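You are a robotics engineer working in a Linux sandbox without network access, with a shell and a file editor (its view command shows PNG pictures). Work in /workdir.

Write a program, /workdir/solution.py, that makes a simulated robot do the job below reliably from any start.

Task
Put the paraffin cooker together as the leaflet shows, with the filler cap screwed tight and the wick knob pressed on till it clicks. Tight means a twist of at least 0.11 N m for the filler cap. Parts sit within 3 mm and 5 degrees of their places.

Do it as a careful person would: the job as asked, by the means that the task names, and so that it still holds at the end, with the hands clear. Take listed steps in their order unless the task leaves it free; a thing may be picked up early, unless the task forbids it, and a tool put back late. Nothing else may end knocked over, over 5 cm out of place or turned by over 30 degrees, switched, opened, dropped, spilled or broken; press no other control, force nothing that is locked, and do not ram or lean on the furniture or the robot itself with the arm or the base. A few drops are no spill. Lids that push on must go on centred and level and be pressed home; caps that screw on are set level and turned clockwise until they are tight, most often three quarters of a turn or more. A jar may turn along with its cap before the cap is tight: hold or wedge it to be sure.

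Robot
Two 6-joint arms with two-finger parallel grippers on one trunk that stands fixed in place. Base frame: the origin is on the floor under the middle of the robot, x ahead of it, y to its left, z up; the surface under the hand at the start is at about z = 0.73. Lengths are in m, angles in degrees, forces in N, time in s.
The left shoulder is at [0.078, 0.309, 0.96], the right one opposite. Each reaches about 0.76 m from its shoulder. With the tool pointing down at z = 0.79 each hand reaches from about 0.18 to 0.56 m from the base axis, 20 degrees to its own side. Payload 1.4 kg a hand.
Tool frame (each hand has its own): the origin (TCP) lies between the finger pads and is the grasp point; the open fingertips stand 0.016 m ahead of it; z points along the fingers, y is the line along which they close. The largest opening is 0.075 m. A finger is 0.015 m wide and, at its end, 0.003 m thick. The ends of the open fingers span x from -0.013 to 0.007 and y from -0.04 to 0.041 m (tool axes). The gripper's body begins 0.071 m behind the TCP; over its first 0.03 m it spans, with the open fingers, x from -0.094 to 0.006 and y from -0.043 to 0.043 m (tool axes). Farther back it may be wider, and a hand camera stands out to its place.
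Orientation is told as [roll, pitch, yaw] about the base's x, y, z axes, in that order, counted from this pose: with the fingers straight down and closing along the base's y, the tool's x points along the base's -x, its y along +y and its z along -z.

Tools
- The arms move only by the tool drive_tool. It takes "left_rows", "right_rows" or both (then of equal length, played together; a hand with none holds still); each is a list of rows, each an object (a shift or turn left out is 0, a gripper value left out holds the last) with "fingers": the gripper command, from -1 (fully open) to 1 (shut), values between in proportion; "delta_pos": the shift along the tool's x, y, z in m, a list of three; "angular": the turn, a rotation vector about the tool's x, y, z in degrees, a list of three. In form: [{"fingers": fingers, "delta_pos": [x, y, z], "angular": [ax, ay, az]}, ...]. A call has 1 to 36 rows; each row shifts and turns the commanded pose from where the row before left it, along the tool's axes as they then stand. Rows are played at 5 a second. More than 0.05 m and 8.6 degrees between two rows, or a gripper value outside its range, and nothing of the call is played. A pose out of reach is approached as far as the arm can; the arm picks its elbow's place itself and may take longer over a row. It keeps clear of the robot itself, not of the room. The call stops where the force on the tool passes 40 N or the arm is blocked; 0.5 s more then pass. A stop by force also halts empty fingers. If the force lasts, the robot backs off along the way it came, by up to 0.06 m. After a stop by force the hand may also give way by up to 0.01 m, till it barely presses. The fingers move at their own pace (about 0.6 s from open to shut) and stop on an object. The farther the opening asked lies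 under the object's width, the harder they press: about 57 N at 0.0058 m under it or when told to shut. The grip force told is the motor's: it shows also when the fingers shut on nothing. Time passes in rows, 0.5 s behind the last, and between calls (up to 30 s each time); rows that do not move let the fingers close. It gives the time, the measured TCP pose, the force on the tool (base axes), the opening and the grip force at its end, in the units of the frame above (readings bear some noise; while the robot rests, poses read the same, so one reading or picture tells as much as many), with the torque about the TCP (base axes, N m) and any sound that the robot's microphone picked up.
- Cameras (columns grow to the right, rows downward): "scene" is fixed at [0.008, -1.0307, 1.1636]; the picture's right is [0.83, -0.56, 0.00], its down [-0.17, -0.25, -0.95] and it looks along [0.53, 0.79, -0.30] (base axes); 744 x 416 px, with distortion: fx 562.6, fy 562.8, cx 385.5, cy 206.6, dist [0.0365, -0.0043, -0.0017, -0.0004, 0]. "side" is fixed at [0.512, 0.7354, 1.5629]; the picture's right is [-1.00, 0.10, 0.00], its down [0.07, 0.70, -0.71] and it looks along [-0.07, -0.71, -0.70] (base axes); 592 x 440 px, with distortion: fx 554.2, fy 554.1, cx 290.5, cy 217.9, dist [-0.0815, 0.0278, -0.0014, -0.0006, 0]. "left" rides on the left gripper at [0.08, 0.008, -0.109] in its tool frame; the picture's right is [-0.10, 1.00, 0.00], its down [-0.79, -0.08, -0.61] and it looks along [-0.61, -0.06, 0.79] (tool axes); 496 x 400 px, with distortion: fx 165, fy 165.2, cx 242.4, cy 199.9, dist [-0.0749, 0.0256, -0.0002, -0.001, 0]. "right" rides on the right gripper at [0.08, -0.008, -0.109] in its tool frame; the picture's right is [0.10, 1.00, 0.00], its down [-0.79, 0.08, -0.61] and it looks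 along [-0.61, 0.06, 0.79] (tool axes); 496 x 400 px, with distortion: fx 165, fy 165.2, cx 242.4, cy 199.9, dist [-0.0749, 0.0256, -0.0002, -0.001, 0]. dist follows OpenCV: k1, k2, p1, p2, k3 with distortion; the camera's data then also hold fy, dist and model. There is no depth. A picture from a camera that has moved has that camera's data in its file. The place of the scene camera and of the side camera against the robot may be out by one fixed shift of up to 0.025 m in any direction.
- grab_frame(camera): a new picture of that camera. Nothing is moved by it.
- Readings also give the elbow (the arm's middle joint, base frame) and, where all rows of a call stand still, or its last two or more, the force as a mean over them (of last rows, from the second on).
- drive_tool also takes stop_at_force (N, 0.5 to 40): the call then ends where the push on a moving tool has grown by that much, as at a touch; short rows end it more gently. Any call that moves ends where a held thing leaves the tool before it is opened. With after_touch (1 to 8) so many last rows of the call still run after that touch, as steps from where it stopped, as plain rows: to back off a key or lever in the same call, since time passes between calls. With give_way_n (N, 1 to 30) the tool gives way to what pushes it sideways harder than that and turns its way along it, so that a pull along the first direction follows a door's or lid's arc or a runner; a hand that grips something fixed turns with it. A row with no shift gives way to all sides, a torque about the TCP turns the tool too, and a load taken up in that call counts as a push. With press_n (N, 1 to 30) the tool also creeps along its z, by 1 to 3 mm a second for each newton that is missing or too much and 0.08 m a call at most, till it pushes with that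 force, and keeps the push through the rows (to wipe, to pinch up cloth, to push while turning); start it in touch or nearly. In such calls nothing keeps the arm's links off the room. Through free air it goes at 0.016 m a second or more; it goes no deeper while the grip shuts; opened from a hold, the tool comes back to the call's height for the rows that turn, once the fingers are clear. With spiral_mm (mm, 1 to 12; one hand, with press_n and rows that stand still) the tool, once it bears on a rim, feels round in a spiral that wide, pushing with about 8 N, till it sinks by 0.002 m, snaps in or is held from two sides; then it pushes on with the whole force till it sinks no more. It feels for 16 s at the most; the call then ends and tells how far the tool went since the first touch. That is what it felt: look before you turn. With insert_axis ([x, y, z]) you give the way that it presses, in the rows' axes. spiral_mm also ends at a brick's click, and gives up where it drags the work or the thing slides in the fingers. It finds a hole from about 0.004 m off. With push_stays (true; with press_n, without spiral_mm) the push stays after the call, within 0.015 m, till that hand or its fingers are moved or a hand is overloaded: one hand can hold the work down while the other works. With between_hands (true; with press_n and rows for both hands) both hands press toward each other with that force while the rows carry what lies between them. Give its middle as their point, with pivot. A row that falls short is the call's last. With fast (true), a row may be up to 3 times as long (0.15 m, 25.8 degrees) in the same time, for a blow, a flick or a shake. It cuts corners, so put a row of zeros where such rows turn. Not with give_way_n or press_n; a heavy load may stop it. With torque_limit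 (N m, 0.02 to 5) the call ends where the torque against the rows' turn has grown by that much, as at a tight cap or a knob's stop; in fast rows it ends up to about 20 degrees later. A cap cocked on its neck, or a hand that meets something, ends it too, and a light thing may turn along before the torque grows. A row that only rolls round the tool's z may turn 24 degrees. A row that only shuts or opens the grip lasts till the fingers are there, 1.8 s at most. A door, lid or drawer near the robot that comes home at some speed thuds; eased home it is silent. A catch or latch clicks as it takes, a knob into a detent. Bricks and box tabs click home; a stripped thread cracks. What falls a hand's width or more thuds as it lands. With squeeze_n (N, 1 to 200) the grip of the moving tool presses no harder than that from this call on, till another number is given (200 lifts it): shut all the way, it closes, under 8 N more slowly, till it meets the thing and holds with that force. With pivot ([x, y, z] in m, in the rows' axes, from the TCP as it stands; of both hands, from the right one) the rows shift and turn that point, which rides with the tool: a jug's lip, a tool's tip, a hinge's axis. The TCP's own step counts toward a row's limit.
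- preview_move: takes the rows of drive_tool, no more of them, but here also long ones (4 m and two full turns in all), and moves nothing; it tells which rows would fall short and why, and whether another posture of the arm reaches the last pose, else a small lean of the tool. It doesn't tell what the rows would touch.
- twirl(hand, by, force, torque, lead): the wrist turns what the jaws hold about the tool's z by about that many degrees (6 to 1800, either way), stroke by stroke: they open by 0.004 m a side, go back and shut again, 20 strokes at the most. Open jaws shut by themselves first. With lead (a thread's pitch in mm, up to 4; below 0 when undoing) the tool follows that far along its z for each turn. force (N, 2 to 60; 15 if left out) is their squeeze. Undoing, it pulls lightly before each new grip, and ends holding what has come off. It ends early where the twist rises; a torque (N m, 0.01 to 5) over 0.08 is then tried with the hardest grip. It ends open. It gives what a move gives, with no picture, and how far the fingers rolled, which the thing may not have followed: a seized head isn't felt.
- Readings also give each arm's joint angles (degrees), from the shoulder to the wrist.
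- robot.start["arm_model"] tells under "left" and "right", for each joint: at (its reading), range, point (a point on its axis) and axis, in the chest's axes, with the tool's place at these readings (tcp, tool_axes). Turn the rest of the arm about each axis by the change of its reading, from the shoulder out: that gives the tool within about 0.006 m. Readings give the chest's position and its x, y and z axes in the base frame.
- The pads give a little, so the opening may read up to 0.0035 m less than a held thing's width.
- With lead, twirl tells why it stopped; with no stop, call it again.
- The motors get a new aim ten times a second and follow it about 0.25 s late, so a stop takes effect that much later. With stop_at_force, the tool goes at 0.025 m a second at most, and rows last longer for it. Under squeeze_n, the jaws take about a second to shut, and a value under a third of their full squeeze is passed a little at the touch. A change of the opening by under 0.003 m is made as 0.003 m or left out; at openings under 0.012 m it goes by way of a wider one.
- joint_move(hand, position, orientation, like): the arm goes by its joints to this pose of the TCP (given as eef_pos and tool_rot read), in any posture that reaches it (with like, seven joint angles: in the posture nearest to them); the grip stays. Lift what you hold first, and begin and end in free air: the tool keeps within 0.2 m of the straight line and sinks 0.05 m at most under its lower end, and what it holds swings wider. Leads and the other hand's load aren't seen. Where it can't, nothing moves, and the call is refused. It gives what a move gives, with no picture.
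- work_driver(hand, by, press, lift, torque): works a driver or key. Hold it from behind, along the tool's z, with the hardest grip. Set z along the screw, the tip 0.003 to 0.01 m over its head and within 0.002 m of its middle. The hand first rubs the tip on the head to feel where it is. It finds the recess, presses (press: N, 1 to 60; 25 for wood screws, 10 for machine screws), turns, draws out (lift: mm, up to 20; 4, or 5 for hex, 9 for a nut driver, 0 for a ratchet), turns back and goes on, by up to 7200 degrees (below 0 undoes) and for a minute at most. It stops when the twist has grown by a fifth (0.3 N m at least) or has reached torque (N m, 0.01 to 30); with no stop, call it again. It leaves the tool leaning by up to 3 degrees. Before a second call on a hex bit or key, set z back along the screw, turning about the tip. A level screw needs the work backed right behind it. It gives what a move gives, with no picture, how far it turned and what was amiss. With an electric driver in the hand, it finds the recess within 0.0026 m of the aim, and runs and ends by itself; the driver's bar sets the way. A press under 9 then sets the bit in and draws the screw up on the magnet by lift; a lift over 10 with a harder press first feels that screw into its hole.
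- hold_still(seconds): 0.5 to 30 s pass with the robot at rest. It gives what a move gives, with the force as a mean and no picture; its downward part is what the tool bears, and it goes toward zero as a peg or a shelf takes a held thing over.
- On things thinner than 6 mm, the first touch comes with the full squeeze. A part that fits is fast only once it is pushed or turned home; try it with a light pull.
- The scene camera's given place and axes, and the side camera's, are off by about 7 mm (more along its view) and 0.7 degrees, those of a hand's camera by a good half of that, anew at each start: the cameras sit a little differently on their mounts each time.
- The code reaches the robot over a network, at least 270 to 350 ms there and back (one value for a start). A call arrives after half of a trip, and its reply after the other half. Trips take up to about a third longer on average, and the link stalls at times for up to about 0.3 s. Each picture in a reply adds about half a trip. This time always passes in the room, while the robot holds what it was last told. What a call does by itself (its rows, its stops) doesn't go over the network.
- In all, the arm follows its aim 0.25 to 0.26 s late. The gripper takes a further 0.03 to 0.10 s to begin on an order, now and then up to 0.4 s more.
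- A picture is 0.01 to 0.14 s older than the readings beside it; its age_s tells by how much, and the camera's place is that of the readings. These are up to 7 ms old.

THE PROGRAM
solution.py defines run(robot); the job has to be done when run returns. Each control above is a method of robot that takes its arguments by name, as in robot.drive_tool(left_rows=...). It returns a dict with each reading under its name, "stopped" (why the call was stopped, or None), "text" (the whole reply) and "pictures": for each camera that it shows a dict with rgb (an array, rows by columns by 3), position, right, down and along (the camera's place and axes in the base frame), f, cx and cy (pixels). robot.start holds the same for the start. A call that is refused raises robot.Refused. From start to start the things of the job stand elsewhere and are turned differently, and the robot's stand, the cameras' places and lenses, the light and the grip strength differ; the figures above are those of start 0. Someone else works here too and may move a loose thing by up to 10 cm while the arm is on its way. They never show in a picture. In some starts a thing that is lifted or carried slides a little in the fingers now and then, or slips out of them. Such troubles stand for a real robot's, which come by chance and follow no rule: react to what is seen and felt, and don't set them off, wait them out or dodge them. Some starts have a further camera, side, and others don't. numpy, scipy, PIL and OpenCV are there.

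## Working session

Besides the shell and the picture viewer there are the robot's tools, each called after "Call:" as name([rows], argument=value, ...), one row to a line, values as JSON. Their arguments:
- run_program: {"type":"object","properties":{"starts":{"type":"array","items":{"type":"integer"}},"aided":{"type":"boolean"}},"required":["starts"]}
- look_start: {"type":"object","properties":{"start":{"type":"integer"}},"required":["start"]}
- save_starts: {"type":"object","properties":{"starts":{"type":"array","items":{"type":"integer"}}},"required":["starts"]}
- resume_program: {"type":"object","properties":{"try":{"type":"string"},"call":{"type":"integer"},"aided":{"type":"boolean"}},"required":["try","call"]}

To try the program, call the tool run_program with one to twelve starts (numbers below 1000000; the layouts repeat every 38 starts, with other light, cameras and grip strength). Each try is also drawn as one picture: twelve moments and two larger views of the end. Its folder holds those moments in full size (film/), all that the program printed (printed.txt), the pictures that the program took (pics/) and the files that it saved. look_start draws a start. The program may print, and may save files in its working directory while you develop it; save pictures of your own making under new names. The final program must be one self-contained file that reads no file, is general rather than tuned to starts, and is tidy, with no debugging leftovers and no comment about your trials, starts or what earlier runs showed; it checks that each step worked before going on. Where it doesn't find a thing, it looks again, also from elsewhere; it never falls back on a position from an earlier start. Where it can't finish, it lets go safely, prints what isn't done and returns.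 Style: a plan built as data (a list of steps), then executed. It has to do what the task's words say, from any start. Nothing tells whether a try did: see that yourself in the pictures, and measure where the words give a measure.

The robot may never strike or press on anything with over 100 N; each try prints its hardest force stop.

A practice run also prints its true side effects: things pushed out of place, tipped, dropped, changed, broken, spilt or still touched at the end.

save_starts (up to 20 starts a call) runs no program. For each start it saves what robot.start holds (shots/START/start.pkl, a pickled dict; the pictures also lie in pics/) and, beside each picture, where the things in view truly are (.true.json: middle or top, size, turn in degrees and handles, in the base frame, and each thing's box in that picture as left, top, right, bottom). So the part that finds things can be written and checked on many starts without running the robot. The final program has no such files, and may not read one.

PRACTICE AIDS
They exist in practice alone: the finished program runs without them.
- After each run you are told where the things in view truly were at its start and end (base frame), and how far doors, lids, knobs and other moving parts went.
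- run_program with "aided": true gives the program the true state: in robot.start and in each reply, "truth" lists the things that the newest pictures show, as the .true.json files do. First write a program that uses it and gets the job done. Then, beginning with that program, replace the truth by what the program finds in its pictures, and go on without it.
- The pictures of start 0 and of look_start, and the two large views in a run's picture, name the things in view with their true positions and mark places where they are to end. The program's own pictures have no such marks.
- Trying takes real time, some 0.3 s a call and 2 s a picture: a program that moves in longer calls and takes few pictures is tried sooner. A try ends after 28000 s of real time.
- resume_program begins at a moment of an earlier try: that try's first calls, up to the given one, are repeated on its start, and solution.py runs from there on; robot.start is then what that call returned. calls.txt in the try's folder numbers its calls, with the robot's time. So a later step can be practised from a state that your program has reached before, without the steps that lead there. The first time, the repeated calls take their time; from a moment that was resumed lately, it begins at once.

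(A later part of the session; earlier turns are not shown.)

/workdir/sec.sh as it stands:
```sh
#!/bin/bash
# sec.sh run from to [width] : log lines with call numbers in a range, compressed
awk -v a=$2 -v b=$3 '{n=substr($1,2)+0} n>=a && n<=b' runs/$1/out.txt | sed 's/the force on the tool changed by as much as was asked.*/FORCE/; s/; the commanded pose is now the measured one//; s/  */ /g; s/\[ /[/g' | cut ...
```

Call:
run_program(starts=[43,48,52,60,61,65,83,100,101,107], aided=true)

```text
start 43: the program ran to its end; ended at 997 s after 531 calls; force stops 0; side effects: none; picture: runs/017_start43/film.png
truly, at the start (base frame, m): cooker tank middle [0.5, -0.147, 0.773], turned -90.0 degrees; wick carrier middle [0.359, 0.011, 0.749], turned -23.0 degrees; inner flame tube middle [0.312, -0.16, 0.772], turned 70.0 degrees; outer flame tube middle [0.33, -0.361, 0.772], turned 103.0 degrees; burner jacket middle [0.37, -0.469, 0.777], turned 98.0 degrees; flame spreader middle [0.308, -0.269, 0.744], turned 121.0 degrees; filler strainer middle [0.308, -0.086, 0.746], turned -130.0 degrees; cooker leg middle [0.46, 0.235, 0.798], turned -90.0 degrees; cooker leg middle [0.505, 0.235, 0.798], turned -90.0 degrees; cooker leg middle [0.55, 0.235, 0.798], turned -90.0 degrees; cooker leg middle [0.595, 0.235, 0.798], turned -90.0 degrees; cooker top middle [0.537, 0.083, 0.744], turned -90.0 degrees; pot stand middle [0.56, -0.4, 0.745], turned -92.0 degrees; filler cap middle [0.343, 0.178, 0.741], turned -132.0 degrees; wick knob middle [0.735, 0.133, 0.739], turned -27.0 degrees; blue mailer right inner wall middle [0.407, 0.435, 0.731], turned to 0.0 degrees (shut 90.0, open 0.0)
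truly, at the end (base frame, m): cooker tank middle [0.493, -0.141, 0.773], turned -88.0 degrees; wick carrier middle [0.494, -0.14, 0.799], turned -52.0 degrees; inner flame tube middle [0.494, -0.141, 0.844], turned 41.0 degrees; outer flame tube middle [0.494, -0.139, 0.838], turned 151.0 degrees; burner jacket middle [0.493, -0.14, 0.843], turned 145.0 degrees; flame spreader middle [0.494, -0.14, 0.89], turned 93.0 degrees; filler strainer middle [0.491, -0.064, 0.802], turned -166.0 degrees; cooker leg middle [0.551, -0.195, 0.842], turned -91.0 degrees; cooker leg middle [0.438, -0.199, 0.842], turned -133.0 degrees; cooker leg middle [0.548, -0.082, 0.842], turned -132.0 degrees; cooker leg middle [0.434, -0.086, 0.842], turned -120.0 degrees; cooker top middle [0.493, -0.141, 0.907], turned -88.0 degrees; pot stand middle [0.495, -0.14, 0.923], turned -88.0 degrees; filler cap middle [0.491, -0.064, 0.81], turned -145.0 degrees; wick knob middle [0.416, -0.143, 0.81], turned -51.0 degrees; blue mailer right front ear middle [0.324, 0.503, 0.731], turned to -0.0 degrees (shut 90.0, open 0.0)
truly, parts that move: blue mailer right inner wall turns from 90 (shut) to 0 (open) degrees: 0 at the start, 0 to 0 on the way, 0 at the end; blue mailer right front ear turns from 90 (shut) to 0 (open) degrees: -0 at the start, -0 to -0 on the way, -0 at the end

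start 48: the program ran to its end; ended at 984 s after 485 calls; force stops 0; side effects: none; picture: runs/017_start48/film.png
truly, at the start (base frame, m): cooker tank middle [0.462, -0.092, 0.773], turned -93.0 degrees; wick carrier middle [0.37, 0.089, 0.749], turned -114.0 degrees; inner flame tube middle [0.307, -0.251, 0.772], turned 75.0 degrees; outer flame tube middle [0.311, -0.324, 0.772], turned -4.0 degrees; burner jacket middle [0.422, -0.53, 0.777], turned -90.0 degrees; flame spreader middle [0.315, -0.182, 0.744], turned 10.0 degrees; filler strainer middle [0.389, 0.155, 0.746], turned 137.0 degrees; cooker leg middle [0.46, 0.285, 0.798], turned -90.0 degrees; cooker leg middle [0.505, 0.285, 0.798], turned -90.0 degrees; cooker leg middle [0.55, 0.285, 0.798], turned -90.0 degrees; cooker leg middle [0.595, 0.285, 0.798], turned -90.0 degrees; cooker top middle [0.53, 0.14, 0.744], turned -92.0 degrees; pot stand middle [0.493, -0.34, 0.745], turned -110.0 degrees; filler cap middle [0.298, 0.037, 0.741], turned 122.0 degrees; wick knob middle [0.748, 0.289, 0.739], turned 50.0 degrees; blue mailer right front ear middle [0.324, 0.553, 0.731], turned to -0.0 degrees (shut 90.0, open 0.0)
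truly, at the end (base frame, m): cooker tank middle [0.466, -0.095, 0.773], turned -96.0 degrees; wick carrier middle [0.467, -0.095, 0.799], turned -149.0 degrees; inner flame tube middle [0.467, -0.095, 0.844], turned 24.0 degrees; outer flame tube middle [0.467, -0.094, 0.838], turned -23.0 degrees; burner jacket middle [0.466, -0.095, 0.843], turned -35.0 degrees; flame spreader middle [0.467, -0.095, 0.89], turned 5.0 degrees; filler strainer middle [0.475, -0.018, 0.802], turned 120.0 degrees; cooker leg middle [0.517, -0.157, 0.842], turned -128.0 degrees; cooker leg middle [0.529, -0.044, 0.842], turned -140.0 degrees; cooker leg middle [0.404, -0.145, 0.842], turned -141.0 degrees; cooker leg middle [0.416, -0.033, 0.842], turned -141.0 degrees; cooker top middle [0.467, -0.094, 0.907], turned -96.0 degrees; pot stand middle [0.468, -0.093, 0.923], turned -95.0 degrees; filler cap middle [0.474, -0.018, 0.81], turned 116.0 degrees; wick knob middle [0.39, -0.087, 0.81], turned 11.0 degrees; blue mailer right front ear middle [0.324, 0.553, 0.731], turned to -0.0 degrees (shut 90.0, open 0.0)
truly, parts that move: blue mailer right front ear turns from 90 (shut) to 0 (open) degrees: -0 at the start, -0 to -0 on the way, -0 at the end; blue mailer right inner wall turns from 90 (shut) to 0 (open) degrees: 0 at the start, 0 to 0 on the way, 0 at the end

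start 52: the program ran to its end; ended at 1526 s after 814 calls; force stops 0; side effects: none; picture: runs/017_start52/film.png
truly, at the start (base frame, m): cooker tank middle [0.489, -0.073, 0.773], turned -88.0 degrees; wick carrier middle [0.371, 0.3, 0.749], turned 36.0 degrees; inner flame tube middle [0.639, -0.168, 0.772], turned 39.0 degrees; outer flame tube middle [0.403, -0.29, 0.772], turned 78.0 degrees; burner jacket middle [0.69, -0.513, 0.777], turned 117.0 degrees; flame spreader middle [0.403, -0.419, 0.744], turned 5.0 degrees; filler strainer middle [0.359, 0.11, 0.746], turned -11.0 degrees; cooker leg middle [0.51, 0.285, 0.798], turned -90.0 degrees; cooker leg middle [0.555, 0.285, 0.798], turned -90.0 degrees; cooker leg middle [0.6, 0.285, 0.798], turned -90.0 degrees; cooker leg middle [0.645, 0.285, 0.798], turned -90.0 degrees; cooker top middle [0.549, 0.16, 0.744], turned 3.0 degrees; pot stand middle [0.571, -0.316, 0.745], turned -96.0 degrees; filler cap middle [0.374, 0.232, 0.741], turned 96.0 degrees; wick knob middle [0.76, 0.154, 0.739], turned -118.0 degrees; blue mailer right front ear middle [0.374, 0.553, 0.731], turned to -0.0 degrees (shut 90.0, open 0.0)
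truly, at the end (base frame, m): cooker tank middle [0.49, -0.071, 0.773], turned -85.0 degrees; wick carrier middle [0.49, -0.071, 0.799], turned -20.0 degrees; inner flame tube middle [0.49, -0.071, 0.844], turned 59.0 degrees; outer flame tube middle [0.49, -0.071, 0.838], turned 112.0 degrees; burner jacket middle [0.801, -0.487, 0.78], turned 105.0 degrees; flame spreader middle [0.403, -0.419, 0.744], turned 5.0 degrees; filler strainer middle [0.484, 0.005, 0.802], turned -6.0 degrees; cooker leg middle [0.461, 0.258, 0.748], turned 75.0 degrees; cooker leg middle [0.554, 0.285, 0.798], turned -90.0 degrees; cooker leg middle [0.6, 0.285, 0.798], turned -90.0 degrees; cooker leg middle [0.645, 0.285, 0.798], turned -90.0 degrees; cooker top middle [0.549, 0.16, 0.744], turned 3.0 degrees; pot stand middle [0.571, -0.316, 0.745], turned -96.0 degrees; filler cap middle [0.484, 0.006, 0.81], turned 101.0 degrees; wick knob middle [0.413, -0.077, 0.81], turned -131.0 degrees; blue mailer right front ear middle [0.374, 0.553, 0.731], turned to -0.0 degrees (shut 90.0, open 0.0)
truly, parts that move: blue mailer right front ear turns from 90 (shut) to 0 (open) degrees: -0 at the start, -0 to -0 on the way, -0 at the end; blue mailer right inner wall turns from 90 (shut) to 0 (open) degrees: 0 at the start, 0 to 0 on the way, 0 at the end
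put in burner jacket: the burner jacket slipped out of the fingers; trying again
put in burner jacket: the burner jacket is not to be found; trying again
put in burner jacket: the burner jacket is not to be found; trying again
put in burner jacket: the burner jacket is not to be found; trying again
put in burner jacket: the burner jacket is not to be found; trying again
put in burner jacket: the burner jacket is not to be found; trying again
put in burner jacket: the burner jacket is not to be found; trying again
Stopped: the burner jacket is not to be found. Not done: put in burner jacket, put in flame spreader, put in leg 1, put in leg 2, put in leg 3, put in leg 4, put in cooker top, put in pot stand

start 60: the program ran to its end; ended at 1427 s after 658 calls; force stops 0; side effects: none; picture: runs/017_start60/film.png
truly, at the start (base frame, m): cooker tank middle [0.467, 0.009, 0.773], turned -88.0 degrees; wick carrier middle [0.413, -0.139, 0.749], turned -90.0 degrees; inner flame tube middle [0.321, 0.083, 0.772], turned -137.0 degrees; outer flame tube middle [0.352, -0.249, 0.772], turned -109.0 degrees; burner jacket middle [0.397, -0.412, 0.777], turned 60.0 degrees; flame spreader middle [0.623, -0.366, 0.744], turned -63.0 degrees; filler strainer middle [0.623, 0.059, 0.746], turned -60.0 degrees; cooker leg middle [0.46, 0.385, 0.798], turned -90.0 degrees; cooker leg middle [0.505, 0.385, 0.798], turned -90.0 degrees; cooker leg middle [0.55, 0.385, 0.798], turned -90.0 degrees; cooker leg middle [0.595, 0.385, 0.798], turned -90.0 degrees; cooker top middle [0.535, 0.234, 0.744], turned -86.0 degrees; pot stand middle [0.547, -0.212, 0.745], turned -90.0 degrees; filler cap middle [0.783, 0.276, 0.741], turned 29.0 degrees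; wick knob middle [0.352, 0.223, 0.739], turned 173.0 degrees; blue mailer right inner wall middle [0.407, 0.585, 0.731], turned to 0.0 degrees (shut 90.0, open 0.0)
truly, at the end (base frame, m): cooker tank middle [0.465, 0.011, 0.773], turned -84.0 degrees; wick carrier middle [0.532, -0.096, 0.749], turned 18.0 degrees; inner flame tube middle [0.321, 0.083, 0.772], turned -137.0 degrees; outer flame tube middle [0.352, -0.249, 0.772], turned -109.0 degrees; burner jacket middle [0.397, -0.412, 0.777], turned 60.0 degrees; flame spreader middle [0.623, -0.366, 0.744], turned -63.0 degrees; filler strainer middle [0.457, 0.088, 0.802], turned -48.0 degrees; cooker leg middle [0.459, 0.385, 0.798], turned -90.0 degrees; cooker leg middle [0.505, 0.385, 0.798], turned -90.0 degrees; cooker leg middle [0.55, 0.385, 0.798], turned -90.0 degrees; cooker leg middle [0.595, 0.385, 0.798], turned -90.0 degrees; cooker top middle [0.535, 0.234, 0.744], turned -86.0 degrees; pot stand middle [0.547, -0.212, 0.745], turned -90.0 degrees; filler cap middle [0.457, 0.088, 0.811], turned -40.0 degrees; wick knob middle [0.388, 0.004, 0.81], turned -165.0 degrees; regulator bonnet middle [0.15, -0.755, 0.854], turned -180.0 degrees
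truly, parts that move: blue mailer right inner wall turns from 90 (shut) to 0 (open) degrees: 0 at the start, 0 to 0 on the way, 0 at the end
put in wick carrier: the wick carrier slipped out of the fingers; trying again
put in wick carrier: the wick carrier is not to be found; trying again
put in wick carrier: the wick carrier is not to be found; trying again
put in wick carrier: the wick carrier is not to be found; trying again
put in wick carrier: the wick carrier is not to be found; trying again
put in wick carrier: the wick carrier is not to be found; trying again
put in wick carrier: the wick carrier is not to be found; trying again
Stopped: the wick carrier is not to be found. Not done: put in wick carrier, put in inner flame tube, put in outer flame tube, put in burner jacket, put in flame spreader, put in leg 1, put in leg 2, put in leg 3, put in leg 4, put in cooker top, put in pot stand

start 61: the program ran to its end; ended at 1323 s after 695 calls; force stops 0; side effects: none; picture: runs/017_start61/film.png
truly, at the start (base frame, m): cooker tank middle [0.537, -0.084, 0.773], turned 178.0 degrees; wick carrier middle [0.386, -0.04, 0.749], turned 170.0 degrees; inner flame tube middle [0.392, -0.145, 0.772], turned -2.0 degrees; outer flame tube middle [0.348, -0.298, 0.772], turned 93.0 degrees; burner jacket middle [0.51, -0.523, 0.777], turned 133.0 degrees; flame spreader middle [0.375, -0.461, 0.744], turned -123.0 degrees; filler strainer middle [0.32, -0.13, 0.746], turned -27.0 degrees; cooker leg middle [0.46, 0.285, 0.798], turned -90.0 degrees; cooker leg middle [0.505, 0.285, 0.798], turned -90.0 degrees; cooker leg middle [0.55, 0.285, 0.798], turned -90.0 degrees; cooker leg middle [0.595, 0.285, 0.798], turned -90.0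 degrees; cooker top middle [0.526, 0.145, 0.744], turned -89.0 degrees; pot stand middle [0.537, -0.327, 0.745], turned -92.0 degrees; filler cap middle [0.318, 0.281, 0.741], turned -101.0 degrees; wick knob middle [0.383, 0.098, 0.739], turned 63.0 degrees; blue mailer right inner wall middle [0.407, 0.485, 0.731], turned to 0.0 degrees (shut 90.0, open 0.0)
truly, at the end (base frame, m): cooker tank middle [0.542, -0.085, 0.773], turned 174.0 degrees; wick carrier middle [0.543, -0.085, 0.799], turned -170.0 degrees; inner flame tube middle [0.542, -0.085, 0.844], turned 6.0 degrees; outer flame tube middle [0.543, -0.084, 0.838], turned 144.0 degrees; burner jacket middle [0.542, -0.084, 0.843], turned 178.0 degrees; flame spreader middle [0.543, -0.084, 0.89], turned -70.0 degrees; filler strainer middle [0.619, -0.092, 0.802], turned 31.0 degrees; cooker leg middle [0.593, -0.147, 0.842], turned -98.0 degrees; cooker leg middle [0.604, -0.034, 0.842], turned -141.0 degrees; cooker leg middle [0.48, -0.135, 0.842], turned -127.0 degrees; cooker leg middle [0.491, -0.023, 0.842], turned -142.0 degrees; cooker top middle [0.542, -0.084, 0.907], turned -96.0 degrees; pot stand middle [0.544, -0.084, 0.923], turned -96.0 degrees; filler cap middle [0.619, -0.092, 0.811], turned -149.0 degrees; wick knob middle [0.55, -0.008, 0.81], turned 71.0 degrees; blue mailer right front ear middle [0.324, 0.553, 0.731], turned to -0.0 degrees (shut 90.0, open 0.0)
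truly, parts that move: blue mailer right inner wall turns from 90 (shut) to 0 (open) degrees: 0 at the start, 0 to 0 on the way, 0 at the end; blue mailer right front ear turns from 90 (shut) to 0 (open) degrees: -0 at the start, -0 to -0 on the way, -0 at the end
put in filler strainer: the filler strainer is not where it was; trying again
put in wick knob: the wick knob is not where it was; trying again
put in outer flame tube: the outer flame tube does not go into its place; trying again
put in leg 2: the leg 2 is not where it was; trying again

start 65: the program ran to its end; ended at 904 s after 475 calls; force stops 0; side effects: none; picture: runs/017_start65/film.png
truly, at the start (base frame, m): cooker tank middle [0.505, 0.004, 0.773], turned 87.0 degrees; wick carrier middle [0.322, 0.175, 0.749], turned -13.0 degrees; inner flame tube middle [0.377, -0.284, 0.772], turned 176.0 degrees; outer flame tube middle [0.518, -0.172, 0.772], turned 171.0 degrees; burner jacket middle [0.373, -0.423, 0.777], turned 41.0 degrees; flame spreader middle [0.6, -0.164, 0.744], turned 156.0 degrees; filler strainer middle [0.329, 0.061, 0.746], turned 48.0 degrees; cooker leg middle [0.46, 0.385, 0.798], turned -90.0 degrees; cooker leg middle [0.505, 0.385, 0.798], turned -90.0 degrees; cooker leg middle [0.55, 0.385, 0.798], turned -90.0 degrees; cooker leg middle [0.595, 0.385, 0.798], turned -90.0 degrees; cooker top middle [0.537, 0.233, 0.744], turned -90.0 degrees; pot stand middle [0.563, -0.412, 0.745], turned 92.0 degrees; filler cap middle [0.313, 0.382, 0.741], turned 136.0 degrees; wick knob middle [0.366, -0.023, 0.739], turned 36.0 degrees; blue mailer right inner wall middle [0.407, 0.585, 0.731], turned to 0.0 degrees (shut 90.0, open 0.0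)
truly, at the end (base frame, m): cooker tank middle [0.503, 0.001, 0.773], turned 85.0 degrees; wick carrier middle [0.503, 0.001, 0.799], turned -32.0 degrees; inner flame tube middle [0.503, 0.001, 0.844], turned -158.0 degrees; outer flame tube middle [0.503, 0.001, 0.838], turned -177.0 degrees; burner jacket middle [0.503, 0.001, 0.843], turned 68.0 degrees; flame spreader middle [0.503, 0.001, 0.89], turned -179.0 degrees; filler strainer middle [0.497, -0.076, 0.802], turned 29.0 degrees; cooker leg middle [0.555, -0.06, 0.842], turned -125.0 degrees; cooker leg middle [0.564, 0.052, 0.842], turned -139.0 degrees; cooker leg middle [0.442, -0.051, 0.842], turned -139.0 degrees; cooker leg middle [0.451, 0.062, 0.842], turned -154.0 degrees; cooker top middle [0.503, 0.0, 0.907], turned -94.0 degrees; pot stand middle [0.504, 0.002, 0.923], turned 86.0 degrees; filler cap middle [0.497, -0.076, 0.81], turned -4.0 degrees; wick knob middle [0.58, -0.006, 0.81], turned 60.0 degrees; blue mailer right inner wall middle [0.407, 0.585, 0.731], turned to 0.0 degrees (shut 90.0, open 0.0)
truly, parts that move: blue mailer right inner wall turns from 90 (shut) to 0 (open) degrees: 0 at the start, 0 to 0 on the way, 0 at the end

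start 83: the program ran to its end; ended at 1901 s after 1051 calls; force stops 0; side effects: ps top is still touched; picture: runs/017_start83/film.png
truly, at the start (base frame, m): cooker tank middle [0.449, -0.004, 0.773], turned -89.0 degrees; wick carrier middle [0.324, 0.172, 0.749], turned -44.0 degrees; inner flame tube middle [0.635, -0.084, 0.772], turned 30.0 degrees; outer flame tube middle [0.38, -0.283, 0.772], turned -49.0 degrees; burner jacket middle [0.529, -0.383, 0.777], turned -3.0 degrees; flame spreader middle [0.323, -0.185, 0.744], turned -82.0 degrees; filler strainer middle [0.286, 0.093, 0.746], turned -172.0 degrees; cooker leg middle [0.459, 0.385, 0.798], turned -90.0 degrees; cooker leg middle [0.504, 0.385, 0.798], turned -90.0 degrees; cooker leg middle [0.549, 0.385, 0.798], turned -90.0 degrees; cooker leg middle [0.594, 0.385, 0.798], turned -90.0 degrees; cooker top middle [0.522, 0.224, 0.744], turned -86.0 degrees; pot stand middle [0.536, -0.217, 0.745], turned -91.0 degrees; filler cap middle [0.296, 0.242, 0.741], turned -77.0 degrees; wick knob middle [0.72, 0.306, 0.739], turned 154.0 degrees; blue mailer right inner wall middle [0.407, 0.585, 0.731], turned to 0.0 degrees (shut 90.0, open 0.0)
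truly, at the end (base frame, m): cooker tank middle [0.439, -0.037, 0.773], turned -82.0 degrees; wick carrier middle [0.439, -0.037, 0.799], turned -67.0 degrees; inner flame tube middle [0.44, -0.037, 0.844], turned 54.0 degrees; outer flame tube middle [0.439, -0.037, 0.838], turned -10.0 degrees; burner jacket middle [0.44, -0.036, 0.843], turned 36.0 degrees; flame spreader middle [0.44, -0.036, 0.89], turned -73.0 degrees; filler strainer middle [0.429, 0.039, 0.802], turned -148.0 degrees; cooker leg middle [0.503, -0.085, 0.842], turned -126.0 degrees; cooker leg middle [0.487, 0.027, 0.842], turned -116.0 degrees; cooker leg middle [0.391, -0.101, 0.842], turned -126.0 degrees; cooker leg middle [0.457, 0.087, 0.736], turned 51.0 degrees; cooker top middle [0.293, 0.408, 0.989], turned -49.0 degrees; pot stand middle [0.536, -0.217, 0.745], turned -91.0 degrees; filler cap middle [0.428, 0.039, 0.81], turned -83.0 degrees; wick knob middle [0.363, -0.048, 0.81], turned 147.0 degrees; blue mailer right inner wall middle [0.407, 0.585, 0.731], turned to 0.0 degrees (shut 90.0, open 0.0)
truly, parts that move: blue mailer right inner wall turns from 90 (shut) to 0 (open) degrees: 0 at the start, 0 to 0 on the way, 0 at the end
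put in inner flame tube: the tank is not where it was; trying again
put in leg 4: the tank is not where it was; trying again
put in leg 4: the tank is not to be found; trying again
put in cooker top: the top's sockets are not to be seen; trying again
put in cooker top: the top's sockets are not to be seen; trying again
put in cooker top: the top's sockets are not to be seen; trying again
put in cooker top: the top's sockets are not to be seen; trying again
put in cooker top: the top's sockets are not to be seen; trying again
put in cooker top: the top's sockets are not to be seen; trying again
put in cooker top: the top's sockets are not to be seen; trying again
Stopped: the top's sockets are not to be seen. Not done: put in cooker top, put in pot stand

start 100: the program ran to its end; ended at 1006 s after 537 calls; force stops 0; side effects: none; picture: runs/017_start100/film.png
truly, at the start (base frame, m): cooker tank middle [0.482, -0.035, 0.773], turned -91.0 degrees; wick carrier middle [0.334, 0.273, 0.749], turned 17.0 degrees; inner flame tube middle [0.364, -0.174, 0.772], turned 114.0 degrees; outer flame tube middle [0.349, -0.34, 0.772], turned -91.0 degrees; burner jacket middle [0.545, -0.482, 0.777], turned -51.0 degrees; flame spreader middle [0.343, -0.256, 0.744], turned -94.0 degrees; filler strainer middle [0.319, -0.04, 0.746], turned -108.0 degrees; cooker leg middle [0.46, 0.335, 0.798], turned -90.0 degrees; cooker leg middle [0.505, 0.335, 0.798], turned -90.0 degrees; cooker leg middle [0.55, 0.335, 0.798], turned -90.0 degrees; cooker leg middle [0.595, 0.335, 0.798], turned -90.0 degrees; cooker top middle [0.535, 0.196, 0.744], turned -90.0 degrees; pot stand middle [0.544, -0.256, 0.745], turned -95.0 degrees; filler cap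 middle [0.315, 0.085, 0.741], turned 53.0 degrees; wick knob middle [0.708, 0.277, 0.739], turned 173.0 degrees; blue mailer right inner wall middle [0.407, 0.535, 0.731], turned to 0.0 degrees (shut 90.0, open 0.0)
truly, at the end (base frame, m): cooker tank middle [0.482, -0.036, 0.773], turned -90.0 degrees; wick carrier middle [0.483, -0.035, 0.799], turned -72.0 degrees; inner flame tube middle [0.482, -0.035, 0.844], turned 115.0 degrees; outer flame tube middle [0.483, -0.034, 0.838], turned 1.0 degrees; burner jacket middle [0.482, -0.035, 0.843], turned -2.0 degrees; flame spreader middle [0.483, -0.035, 0.89], turned -77.0 degrees; filler strainer middle [0.482, 0.041, 0.802], turned -78.0 degrees; cooker leg middle [0.539, -0.092, 0.842], turned -138.0 degrees; cooker leg middle [0.538, 0.021, 0.842], turned -135.0 degrees; cooker leg middle [0.425, -0.092, 0.842], turned -135.0 degrees; cooker leg middle [0.425, 0.021, 0.842], turned -146.0 degrees; cooker top middle [0.482, -0.035, 0.907], turned -90.0 degrees; pot stand middle [0.484, -0.034, 0.923], turned -90.0 degrees; filler cap middle [0.482, 0.041, 0.81], turned 54.0 degrees; wick knob middle [0.405, -0.036, 0.81], turned 143.0 degrees; blue mailer right front ear middle [0.324, 0.603, 0.731], turned to -0.0 degrees (shut 90.0, open 0.0)
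truly, parts that move: blue mailer right inner wall turns from 90 (shut) to 0 (open) degrees: 0 at the start, 0 to 0 on the way, 0 at the end; blue mailer right front ear turns from 90 (shut) to 0 (open) degrees: -0 at the start, -0 to -0 on the way, -0 at the end
put in outer flame tube: the outer flame tube slipped out of the fingers; trying again

start 101: the program ran to its end; ended at 945 s after 471 calls; force stops 0; side effects: none; picture: runs/017_start101/film.png
truly, at the start (base frame, m): cooker tank middle [0.422, -0.145, 0.773], turned -90.0 degrees; wick carrier middle [0.327, -0.309, 0.749], turned 102.0 degrees; inner flame tube middle [0.285, -0.036, 0.772], turned 155.0 degrees; outer flame tube middle [0.338, -0.52, 0.772], turned 126.0 degrees; burner jacket middle [0.519, -0.55, 0.777], turned 3.0 degrees; flame spreader middle [0.274, -0.123, 0.744], turned 162.0 degrees; filler strainer middle [0.696, 0.124, 0.746], turned 65.0 degrees; cooker leg middle [0.41, 0.235, 0.798], turned -90.0 degrees; cooker leg middle [0.455, 0.235, 0.798], turned -90.0 degrees; cooker leg middle [0.5, 0.235, 0.798], turned -90.0 degrees; cooker leg middle [0.545, 0.235, 0.798], turned -90.0 degrees; cooker top middle [0.469, 0.076, 0.744], turned -94.0 degrees; pot stand middle [0.494, -0.358, 0.745], turned -89.0 degrees; filler cap middle [0.292, 0.071, 0.741], turned -106.0 degrees; wick knob middle [0.282, 0.153, 0.739], turned 12.0 degrees; blue mailer right inner wall middle [0.357, 0.435, 0.731], turned to 0.0 degrees (shut 90.0, open 0.0)
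truly, at the end (base frame, m): cooker tank middle [0.425, -0.148, 0.773], turned -93.0 degrees; wick carrier middle [0.425, -0.148, 0.799], turned 98.0 degrees; inner flame tube middle [0.425, -0.148, 0.844], turned 123.0 degrees; outer flame tube middle [0.425, -0.148, 0.838], turned -175.0 degrees; burner jacket middle [0.425, -0.148, 0.843], turned 61.0 degrees; flame spreader middle [0.425, -0.148, 0.89], turned 128.0 degrees; cooker leg middle [0.478, -0.208, 0.842], turned -107.0 degrees; cooker leg middle [0.365, -0.202, 0.842], turned -138.0 degrees; cooker leg middle [0.484, -0.095, 0.842], turned -138.0 degrees; cooker leg middle [0.371, -0.089, 0.842], turned -123.0 degrees; cooker top middle [0.425, -0.148, 0.907], turned -93.0 degrees; pot stand middle [0.424, -0.148, 0.923], turned -93.0 degrees; filler cap middle [0.429, -0.071, 0.81], turned -108.0 degrees; wick knob middle [0.348, -0.144, 0.81], turned -51.0 degrees; blue mailer right wall top middle [0.357, 0.466, 0.731], turned to 0.0 degrees (shut 90.0, open 0.0); blue mailer right outer wall middle [0.357, 0.496, 0.731], turned to -0.0 degrees (shut 90.0, open 0.0)
truly, parts that move: blue mailer right inner wall turns from 90 (shut) to 0 (open) degrees: 0 at the start, 0 to 0 on the way, 0 at the end; blue mailer right front ear turns from 90 (shut) to 0 (open) degrees: -0 at the start, -0 to -0 on the way, -0 at the end; blue mailer right wall top turns from 90 (shut) to 0 (open) degrees: 0 at the start, 0 to 0 on the way, 0 at the end; blue mailer right outer wall turns from 90 (shut) to 0 (open) degrees: -0 at the start, -0 to -0 on the way, -0 at the end

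start 107: the program ran to its end; ended at 1154 s after 579 calls; force stops 0; side effects: none; picture: runs/017_start107/film.png
truly, at the start (base frame, m): cooker tank middle [0.479, -0.132, 0.773], turned -91.0 degrees; wick carrier middle [0.322, 0.106, 0.749], turned -29.0 degrees; inner flame tube middle [0.621, -0.205, 0.772], turned -104.0 degrees; outer flame tube middle [0.305, -0.284, 0.772], turned -62.0 degrees; burner jacket middle [0.638, -0.578, 0.777], turned 99.0 degrees; flame spreader middle [0.311, -0.446, 0.744], turned -60.0 degrees; filler strainer middle [0.309, -0.104, 0.746], turned -114.0 degrees; cooker leg middle [0.46, 0.235, 0.798], turned -90.0 degrees; cooker leg middle [0.505, 0.235, 0.798], turned -90.0 degrees; cooker leg middle [0.55, 0.235, 0.798], turned -90.0 degrees; cooker leg middle [0.595, 0.235, 0.798], turned -90.0 degrees; cooker top middle [0.537, 0.083, 0.744], turned -90.0 degrees; pot stand middle [0.501, -0.391, 0.745], turned 4.0 degrees; filler cap middle [0.338, 0.198, 0.741], turned -172.0 degrees; wick knob middle [0.694, 0.236, 0.739], turned 36.0 degrees; blue mailer right front ear middle [0.324, 0.503, 0.731], turned to -0.0 degrees (shut 90.0, open 0.0)
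truly, at the end (base frame, m): cooker tank middle [0.481, -0.167, 0.773], turned -162.0 degrees; wick carrier middle [0.481, -0.167, 0.799], turned -137.0 degrees; inner flame tube middle [0.481, -0.167, 0.844], turned -166.0 degrees; outer flame tube middle [0.481, -0.169, 0.838], turned -162.0 degrees; burner jacket middle [0.482, -0.167, 0.843], turned 63.0 degrees; flame spreader middle [0.482, -0.167, 0.89], turned -34.0 degrees; filler strainer middle [0.554, -0.144, 0.802], turned 173.0 degrees; cooker leg middle [0.552, -0.204, 0.842], turned -105.0 degrees; cooker leg middle [0.444, -0.238, 0.842], turned -117.0 degrees; cooker leg middle [0.518, -0.096, 0.842], turned -132.0 degrees; cooker leg middle [0.41, -0.13, 0.842], turned -118.0 degrees; cooker top middle [0.481, -0.167, 0.907], turned -72.0 degrees; pot stand middle [0.483, -0.166, 0.923], turned 17.0 degrees; filler cap middle [0.554, -0.144, 0.81], turned 101.0 degrees; wick knob middle [0.458, -0.094, 0.81], turned -36.0 degrees; blue mailer right front ear middle [0.324, 0.503, 0.731], turned to -0.0 degrees (shut 90.0, open 0.0)
truly, parts that move: blue mailer right front ear turns from 90 (shut) to 0 (open) degrees: -0 at the start, -0 to -0 on the way, -0 at the end; blue mailer right inner wall turns from 90 (shut) to 0 (open) degrees: 0 at the start, 0 to 0 on the way, 0 at the end
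put in inner flame tube: the tank is not where it was; trying again
put in leg 1: the tank is not where it was; trying again
put in leg 1: the tank is not to be found; trying again
```

```bash
cd /workdir; grep -n "==\|PRINT\|rake\|LOOK FOR\|found" runs/017_start52/out.txt | cut -c1-170 | head -50; echo; grep -n "==\|PRINT\|rake\|LOOK FOR\|found" runs/017_start60/out.txt | cut -c1-170 | head -40
```

```text
3:[30] == put in filler strainer t 53 real 409
17:[55] == put in wick knob t 123 real 534
19:[55]  rake wick knob [760. 156. 730.] to [702.  171.5 730. ] leg 1 lean 78
55:[136]  raked [706.  170.8 730. ] knob[2,4,0]
68:[160] == click wick knob t 306 real 846
75:[171] == put in filler cap t 329 real 893
95:[208] == screw filler cap t 384 real 1031
116:[267] == put in wick carrier t 524 real 1583
130:[292] == put in inner flame tube t 570 real 1678
154:[339] == put in outer flame tube t 645 real 1852
168:[366] == put in burner jacket t 693 real 1959
175:[377] PRINT put in burner jacket: the burner jacket slipped out of the fingers; trying again
176:[377] LOOK FOR burner jacket
177:[441] PRINT put in burner jacket: the burner jacket is not to be found; trying again
178:[441] LOOK FOR burner jacket
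179:[503] PRINT put in burner jacket: the burner jacket is not to be found; trying again
180:[503] LOOK FOR burner jacket
181:[565] PRINT put in burner jacket: the burner jacket is not to be found; trying again
182:[565] LOOK FOR burner jacket
183:[627] PRINT put in burner jacket: the burner jacket is not to be found; trying again
184:[627] LOOK FOR burner jacket
185:[689] PRINT put in burner jacket: the burner jacket is not to be found; trying again
186:[689] LOOK FOR burner jacket
187:[751] PRINT put in burner jacket: the burner jacket is not to be found; trying again
188:[751] LOOK FOR burner jacket
189:[813] PRINT Stopped: the burner jacket is not to be found. Not done: put in burner jacket, put in flame spreader, put in leg 1, put in leg 2, put in leg 3, put in leg

3:[30] == put in filler strainer t 54 real 419
17:[54] == put in wick knob t 128 real 517
30:[77] == click wick knob t 166 real 563
36:[86] == put in filler cap t 185 real 584
38:[86]  rake filler cap [784. 282. 730.] to [704. 282. 730.] leg 1 lean 72
54:[126]  raked [702.6 280.9 730. ] cap[2,3,0]
68:[150] == screw filler cap t 319 real 802
89:[210] == put in wick carrier t 462 real 1264
96:[221] PRINT put in wick carrier: the wick carrier slipped out of the fingers; trying again
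97:[221] LOOK FOR wick carrier
98:[285] PRINT put in wick carrier: the wick carrier is not to be found; trying again
99:[285] LOOK FOR wick carrier
100:[347] PRINT put in wick carrier: the wick carrier is not to be found; trying again
101:[347] LOOK FOR wick carrier
102:[409] PRINT put in wick carrier: the wick carrier is not to be found; trying again
103:[409] LOOK FOR wick carrier
104:[471] PRINT put in wick carrier: the wick carrier is not to be found; trying again
105:[471] LOOK FOR wick carrier
106:[533] PRINT put in wick carrier: the wick carrier is not to be found; trying again
107:[533] LOOK FOR wick carrier
108:[595] PRINT put in wick carrier: the wick carrier is not to be found; trying again
109:[595] LOOK FOR wick carrier
110:[657] PRINT Stopped: the wick carrier is not to be found. Not done: put in wick carrier, put in inner flame tube, put in outer flame tube, put in burner jacket, put i
```

```bash
cd /workdir; grep "==\|PRINT\|rake\|LOOK FOR\|found\|TRUE" runs/017_start83/out.txt | cut -c1-170 | head -60; echo; grep "==\|PRINT\|rake\|LOOK FOR\|found\|TRUE" runs/017_start107/out.txt | cut -c1-170 | head -60
```

```text
[30] == put in filler strainer t 53 real 409
[54]  TRUE filler strainer [ 0. 77.] 56 tilt 0 yaw -66.0 tank[2,1,0]/0
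[54] == put in wick knob t 122 real 506
[79]  TRUE wick knob [-76.  -2.] 72 tilt 0 yaw 230.0 tank[2,1,0]/1
[79] == click wick knob t 165 real 559
[89]  TRUE wick knob [-76.  -2.] 72 tilt 0 yaw 230.0 tank[2,1,0]/1
[89] == put in filler cap t 185 real 581
[113]  TRUE filler cap [ 1. 77.] 75 tilt 0 yaw -2.0 tank[2,1,0]/-0
[113] == screw filler cap t 222 real 634
[184]  TRUE filler cap [-1. 77.] 69 tilt 0 yaw -1.0 tank[1,1,0]/0
[184] == put in wick carrier t 377 real 1080
[209]  TRUE wick carrier [0. 0.] 50 tilt 0 yaw 15.0 tank[1,0,0]/0
[209] == put in inner flame tube t 420 real 1168
[224] PRINT put in inner flame tube: the tank is not where it was; trying again
[224] LOOK FOR tank
[232] found [ 0.5 -0.   0.7] tank[2,0,0]/0
[247]  TRUE inner flame tube [ 1. -0.] 72 tilt 0 yaw 136.0 tank[2,0,0]/0
[247] == put in outer flame tube t 500 real 1384
[272]  TRUE outer flame tube [0. 1.] 66 tilt 0 yaw 72.0 tank[2,-1,0]/0
[272] == put in burner jacket t 546 real 1505
[296]  TRUE burner jacket [0. 0.] 66 tilt 0 yaw 118.0 tank[2,0,0]/0
[296] == put in flame spreader t 591 real 1595
[320]  TRUE flame spreader [1. 1.] 147 tilt 0 yaw 9.0 tank[2,-1,0]/0
[320] == put in leg 1 t 629 real 1663
[346]  TRUE leg 1 [ 57. -57.] 50 tilt 0 yaw -45.0 tank[2,-1,0]/0
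[346] == put in leg 2 t 674 real 1750
[370]  TRUE leg 2 [57. 56.] 50 tilt 0 yaw -44.0 tank[2,0,0]/1
[370] == put in leg 3 t 717 real 1835
[394]  TRUE leg 3 [-56. -57.] 50 tilt 0 yaw -44.0 tank[2,0,0]/0
[394] == put in leg 4 t 761 real 1917
[406] PRINT put in leg 4: the tank is not where it was; trying again
[406] LOOK FOR tank
[440] PRINT put in leg 4: the tank is not to be found; trying again
[454] LOOK FOR tank
[518] found [ 0.4 -0.   0.7] tank[2,1,0]/0
[557]  TRUE leg 4 [56. 57.] 50 tilt 0 yaw -34.0 tank[3,3,0]/1
[557] == put in cooker top t 1078 real 2559
[579] PRINT put in cooker top: the top's sockets are not to be seen; trying again
[670] PRINT put in cooker top: the top's sockets are not to be seen; trying again
[702] PRINT put in cooker top: the top's sockets are not to be seen; trying again
[795] PRINT put in cooker top: the top's sockets are not to be seen; trying again
[828] PRINT put in cooker top: the top's sockets are not to be seen; trying again
[860] PRINT put in cooker top: the top's sockets are not to be seen; trying again
[946] PRINT put in cooker top: the top's sockets are not to be seen; trying again
[978] PRINT Stopped: the top's sockets are not to be seen. Not done: put in cooker top, put in pot stand

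[30] == put in filler strainer t 52 real 404
[53]  TRUE filler strainer [-0. 77.] 56 tilt 0 yaw -38.0 tank[1,3,0]/1
[53] == put in wick knob t 118 real 520
[78]  TRUE wick knob [-77.  -0.] 72 tilt 0 yaw 127.0 tank[2,2,0]/0
[78] == click wick knob t 165 real 593
[89]  TRUE wick knob [-77.  -0.] 72 tilt 0 yaw 127.0 tank[1,2,0]/0
[89] == put in filler cap t 191 real 621
[112]  TRUE filler cap [-0. 77.] 75 tilt 0 yaw 264.0 tank[1,1,0]/1
[112] == screw filler cap t 230 real 686
[178]  TRUE filler cap [ 0. 77.] 69 tilt 0 yaw 264.0 tank[2,4,0]/-0
[178] == put in wick carrier t 373 real 1156
[202]  TRUE wick carrier [1. 0.] 50 tilt 0 yaw 31.0 tank[1,1,0]/-0
[202] == put in inner flame tube t 419 real 1250
[227] PRINT put in inner flame tube: the tank is not where it was; trying again
[227] LOOK FOR tank
[235] found [ 0.5 -0.1  0.7] tank[1,0,0]/-0
[263]  TRUE inner flame tube [1. 1.] 72 tilt 0 yaw 1.0 tank[2,1,0]/-0
[263] == put in outer flame tube t 522 real 1578
[286]  TRUE outer flame tube [1. 0.] 66 tilt 0 yaw -2.0 tank[2,2,0]/0
[286] == put in burner jacket t 564 real 1668
[311]  TRUE burner jacket [-1.  1.] 66 tilt 0 yaw 230.0 tank[1,3,0]/0
[311] == put in flame spreader t 613 real 1765
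[334]  TRUE flame spreader [-0.  1.] 147 tilt 0 yaw 120.0 tank[1,1,0]/-0
[334] == put in leg 1 t 653 real 1847
[358] PRINT put in leg 1: the tank is not where it was; trying again
[358] LOOK FOR tank
[391] PRINT put in leg 1: the tank is not to be found; trying again
[400] LOOK FOR tank
[433] found [ 0.5 -0.2  0.7] tank[3,1,0]/1
[448]  TRUE leg 1 [56. 57.] 50 tilt 0 yaw 58.0 tank[2,2,0]/1
[448] == put in leg 2 t 898 real 2484
[474]  TRUE leg 2 [ 56. -57.] 50 tilt 0 yaw 46.0 tank[2,2,0]/0
[474] == put in leg 3 t 949 real 2594
[499]  TRUE leg 3 [-56.  57.] 50 tilt 0 yaw 29.0 tank[2,2,0]/-0
[499] == put in leg 4 t 993 real 2694
[522]  TRUE leg 4 [-57. -56.] 50 tilt 0 yaw 44.0 tank[2,2,0]/-0
[522] == put in cooker top t 1039 real 2808
[553]  TRUE cooker top [0. 0.] 163 tilt 0 yaw 90.0 tank[2,1,0]/-0
[553] == put in pot stand t 1107 real 2975
[578]  TRUE pot stand [-0.  2.] 178 tilt 0 yaw 179.0 tank[2,1,0]/-1
```

```bash
cd /workdir; ./sec.sh 017_start83 209 233 200; echo ...; ./sec.sh 017_start83 394 600 200 | head -70
```

```text
[209] seen [0.53, 0.27]
[209] look 209 right tank:393/0.55/1.4 tank~:394/0.55/1.2 carri:180/0.27/2.2 carri:152/0.53/1.4
[209] TRUE wick carrier [0. 0.] 50 tilt 0 yaw 15.0 tank[1,0,0]/0
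[209] == put in inner flame tube t 420 real 1168
[209] take inner flame tube right lean 48 yaw 15 cost 2.4
[212] look 212 right inner:164/0.59/2.3 inner~:164/0.61/1.5
[215] look 215 right inner:124/0.64/1.9 inner~:124/0.65/1.6 stand:62/0.62/1.6
[219] taken [44.5 0.1 46.7] lag [-0. 0.1 -1. ] F [0.8 0.2 -1.4] Mz 0.01 open 34.0 inner[3,0,11]
[219] set_down tank [0. 0. 0.]
[221] look 221 right tank:267/0.61/1.8 tank~:267/0.61/1.7 inner:90/0.66/0.8 inner~:94/0.66/0.6 stand:46/0.68/1.2
[224] PRINT put in inner flame tube: the tank is not where it was; trying again
[224] LOOK FOR tank
[224] look 224 right tank:255/0.60/5.4 tank~:256/0.60/0.6 stand:44/0.64/2.3
[232] found [0.5 -0. 0.7] tank[2,0,0]/0
[232] set_down tank [0. 0. 0.]
[232] look 232 left tank:326/0.68/0.6 tank:299/0.65/1.2 tank:312/0.67/1.8
...
[394] seen [0.68, 0.59]
[394] look 394 left tank:88/0.61/0.9 tank~:84/0.61/0.8 leg3:70/0.59/1.3 leg3:54/0.68/1.7
[394] TRUE leg 3 [-56. -57.] 50 tilt 0 yaw -44.0 tank[2,0,0]/0
[394] == put in leg 4 t 761 real 1917
[394] take leg 4 left lean 35 yaw 15 cost 2.2
[397] look 397 left leg4:55/0.70/1.5 leg4~:55/0.70/0.4 top:49/0.67/1.1
[400] look 400 left leg4:55/0.69/1.4 leg4~:55/0.69/0.3 top:61/0.61/0.7
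[404] taken [61.3 0.2 96.8] lag [-0. -0. 0.4] F [1. 0.5 -0.8] Mz -0.03 open 10.6 leg4[0,1,37]
[404] set_down tank [56.5 56.5 0. ]
[406] PRINT put in leg 4: the tank is not where it was; trying again
[406] LOOK FOR tank
[406] look 406 left tank:198/0.20/0.7 tank~:219/0.42/4.2 leg4:59/0.64/0.6 leg4~:59/0.66/0.4 top:83/0.67/1.1
[440] PRINT put in leg 4: the tank is not to be found; trying again
[440] set_down leg rack [-67.5 0. 0. ]
[443] look 443 left legra:72/0.51/1.7 legra~:73/0.55/0.7 leg4:59/0.71/0.2 leg4~:59/0.72/0.4 top:157/0.66/1.3
[446] look 446 left legra:74/0.52/0.7 legra~:75/0.56/0.7 top:159/0.65/1.8
[451] SAYS stopped in row 14 (left hand): FORCE
[451] touch [387.6 -38.4 6.3] tilt [-0.2 0. ] yaw -94 lag [0. 0. 0.] F [-1.8 -0.8 3.6] Mz -0.03 open 10.6
[451] let_go [387.6 -38.4 6.3] tilt [-0.2 0. ] yaw -94 lag [0. 0. 0.] F [-1.8 -0.8 3.6] Mz -0.03 open 10.6
[454] LOOK FOR tank
[518] found [0.4 -0. 0.7] tank[2,1,0]/0
[518] take leg 4 left lean 35 yaw 15 cost 2.5
[522] look 522 left leg4:55/0.70/0.8 leg4~:55/0.71/0.3 top:155/0.66/0.7
[525] look 525 left leg4:55/0.68/0.1 leg4~:55/0.70/1.4 top:166/0.62/0.7
[528] taken [62.8 0.2 96.7] lag [-0.6 0.2 -1.3] F [-0.1 -0.6 -0.8] Mz 0.02 open 10.6 leg4[0,0,35]
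[528] set_down tank [56.5 56.5 0. ]
[530] look 530 left tank:121/0.59/2.9 tank~:122/0.61/0.9 leg4:59/0.66/0.7 leg4~:58/0.64/1.0 top:59/0.69/2.3
[534] look 534 left tank:118/0.23/2.1 tank~:103/0.60/2.2 top:57/0.68/2.5
[539] SAYS stopped in row 5 (left hand): FORCE
[539] touch [62.6 60.2 75.7] tilt [-1.8 -1.1] yaw -60 lag [0. 0. 0.] F [-0.6 0.3 0.3] Mz -0.01 open 10.6
[539] rim [62.9 59.8 75. ] tilt [-1.8 -1.1] yaw -60 lag [0. 0. 0.] F [-0.6 0.3 0.3] Mz -0.01 open 10.6
[542] look 542 left tank:123/0.31/1.7 tank~:125/0.60/1.5 leg4:59/0.61/0.9 leg4~:61/0.62/0.4 top:35/0.68/2.8
[545] look 545 left tank:120/0.57/4.8 tank~:120/0.60/1.0 top:34/0.72/1.4
[550] SAYS stopped in row 5 (left hand): FORCE
[551] SAYS stopped in row 16 (left hand): FORCE
[552] touch [73.3 60.7 52.2] tilt [-3.6 -0.9] yaw -59 lag [12.4 7. 6.9] F [0.8 6.1 7.7] Mz 0.03 open 10.6
[552] let_go [73.3 60.7 52.2] tilt [-3.6 -0.9] yaw -59 lag [12.4 7. 6.9] F [0.8 6.1 7.7] Mz 0.03 open 10.6
[557] seen [0.73, 0.61]
[557] look 557 left tank:101/0.61/3.5 tank~:101/0.61/1.2 leg4:65/0.61/1.9 leg4:54/0.73/1.5
[557] TRUE leg 4 [56. 57.] 50 tilt 0 yaw -34.0 tank[3,3,0]/1
[557] == put in cooker top t 1078 real 2559
[557] take cooker top left lean 28 yaw 345 cost 3.3
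[560] look 560 left top:182/0.56/0.4 top~:182/0.56/0.2
[563] look 563 left top:162/0.52/4.0 top~:163/0.51/0.7
[567] taken [6.8 -77. 21.3] lag [-0.4 1.7 0.7] F [1.6 0.4 -3.5] Mz 0.03 open 42.9 top[1,2,12]/-4
[567] set_down tank [0. 0. 0.]
[569] look 569 left tank:76/0.59/2.5 tank~:77/0.58/0.7 top:150/0.55/1.0 top~:149/0.54/0.3
[573] look 573 right tank:151/0.42/1.6 tank~:150/0.44/1.0 top:114/0.36/2.3 top~:65/0.42/2.8 stand:68/0.66/3.1 top:33/0.13/0.1
[575] look 575 right tank:155/0.46/2.1 tank~:151/0.48/0.9 top:115/0.35/1.6 top~:74/0.41/3.5 top:43/0.13/1.0
[577] look 577 right tank:139/0.44/0.9 tank~:139/0.45/0.7 top:113/0.30/1.8 top~:67/0.50/2.6
[579] PRINT put in cooker top: the top's sockets are not to be seen; trying again
[579] set_down None [400. 180. 0.]
[579] look 579 right tank:136/0.44/1.1 tank~:143/0.44/1.0 top:132/0.34/5.0 top~:79/0.43/1.0 stand:213/0.68/1.9
[582] look 582 left top:151/0.56/8.6 top~:151/0.57/2.4 tank:49/0.68/2.3
[587] look 587 left tank:53/0.66/1.8
[588] SAYS stopped in row 4 (left hand): FORCE
[588] touch [-7.7 216.5 6.3] tilt [-0.5 1.7] yaw 6 lag [0. 0. 0.] F [-0.2 0.8 1.5] Mz 0.06 open 42.9
[591] look 591 left top:151/0.52/6.5 top~:151/0.50/2.2 tank:54/0.68/2.0
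[594] look 594 left tank:54/0.68/0.9
[595] SAYS stopped in row 4 (left hand): FORCE
[596] SAYS stopped in row 4 (left hand): FORCE
[596] touch [-7.1 215.6 5.7] tilt [-0.7 1.6] yaw 6 lag [0. 0. 0.] F [-0.3 -0.4 2.2] Mz -0.03 open 42.9
[599] look 599 left top:149/0.53/6.3 top~:151/0.49/2.2 tank:54/0.66/1.4
[600] set_down None [490. 180. 0.]
```

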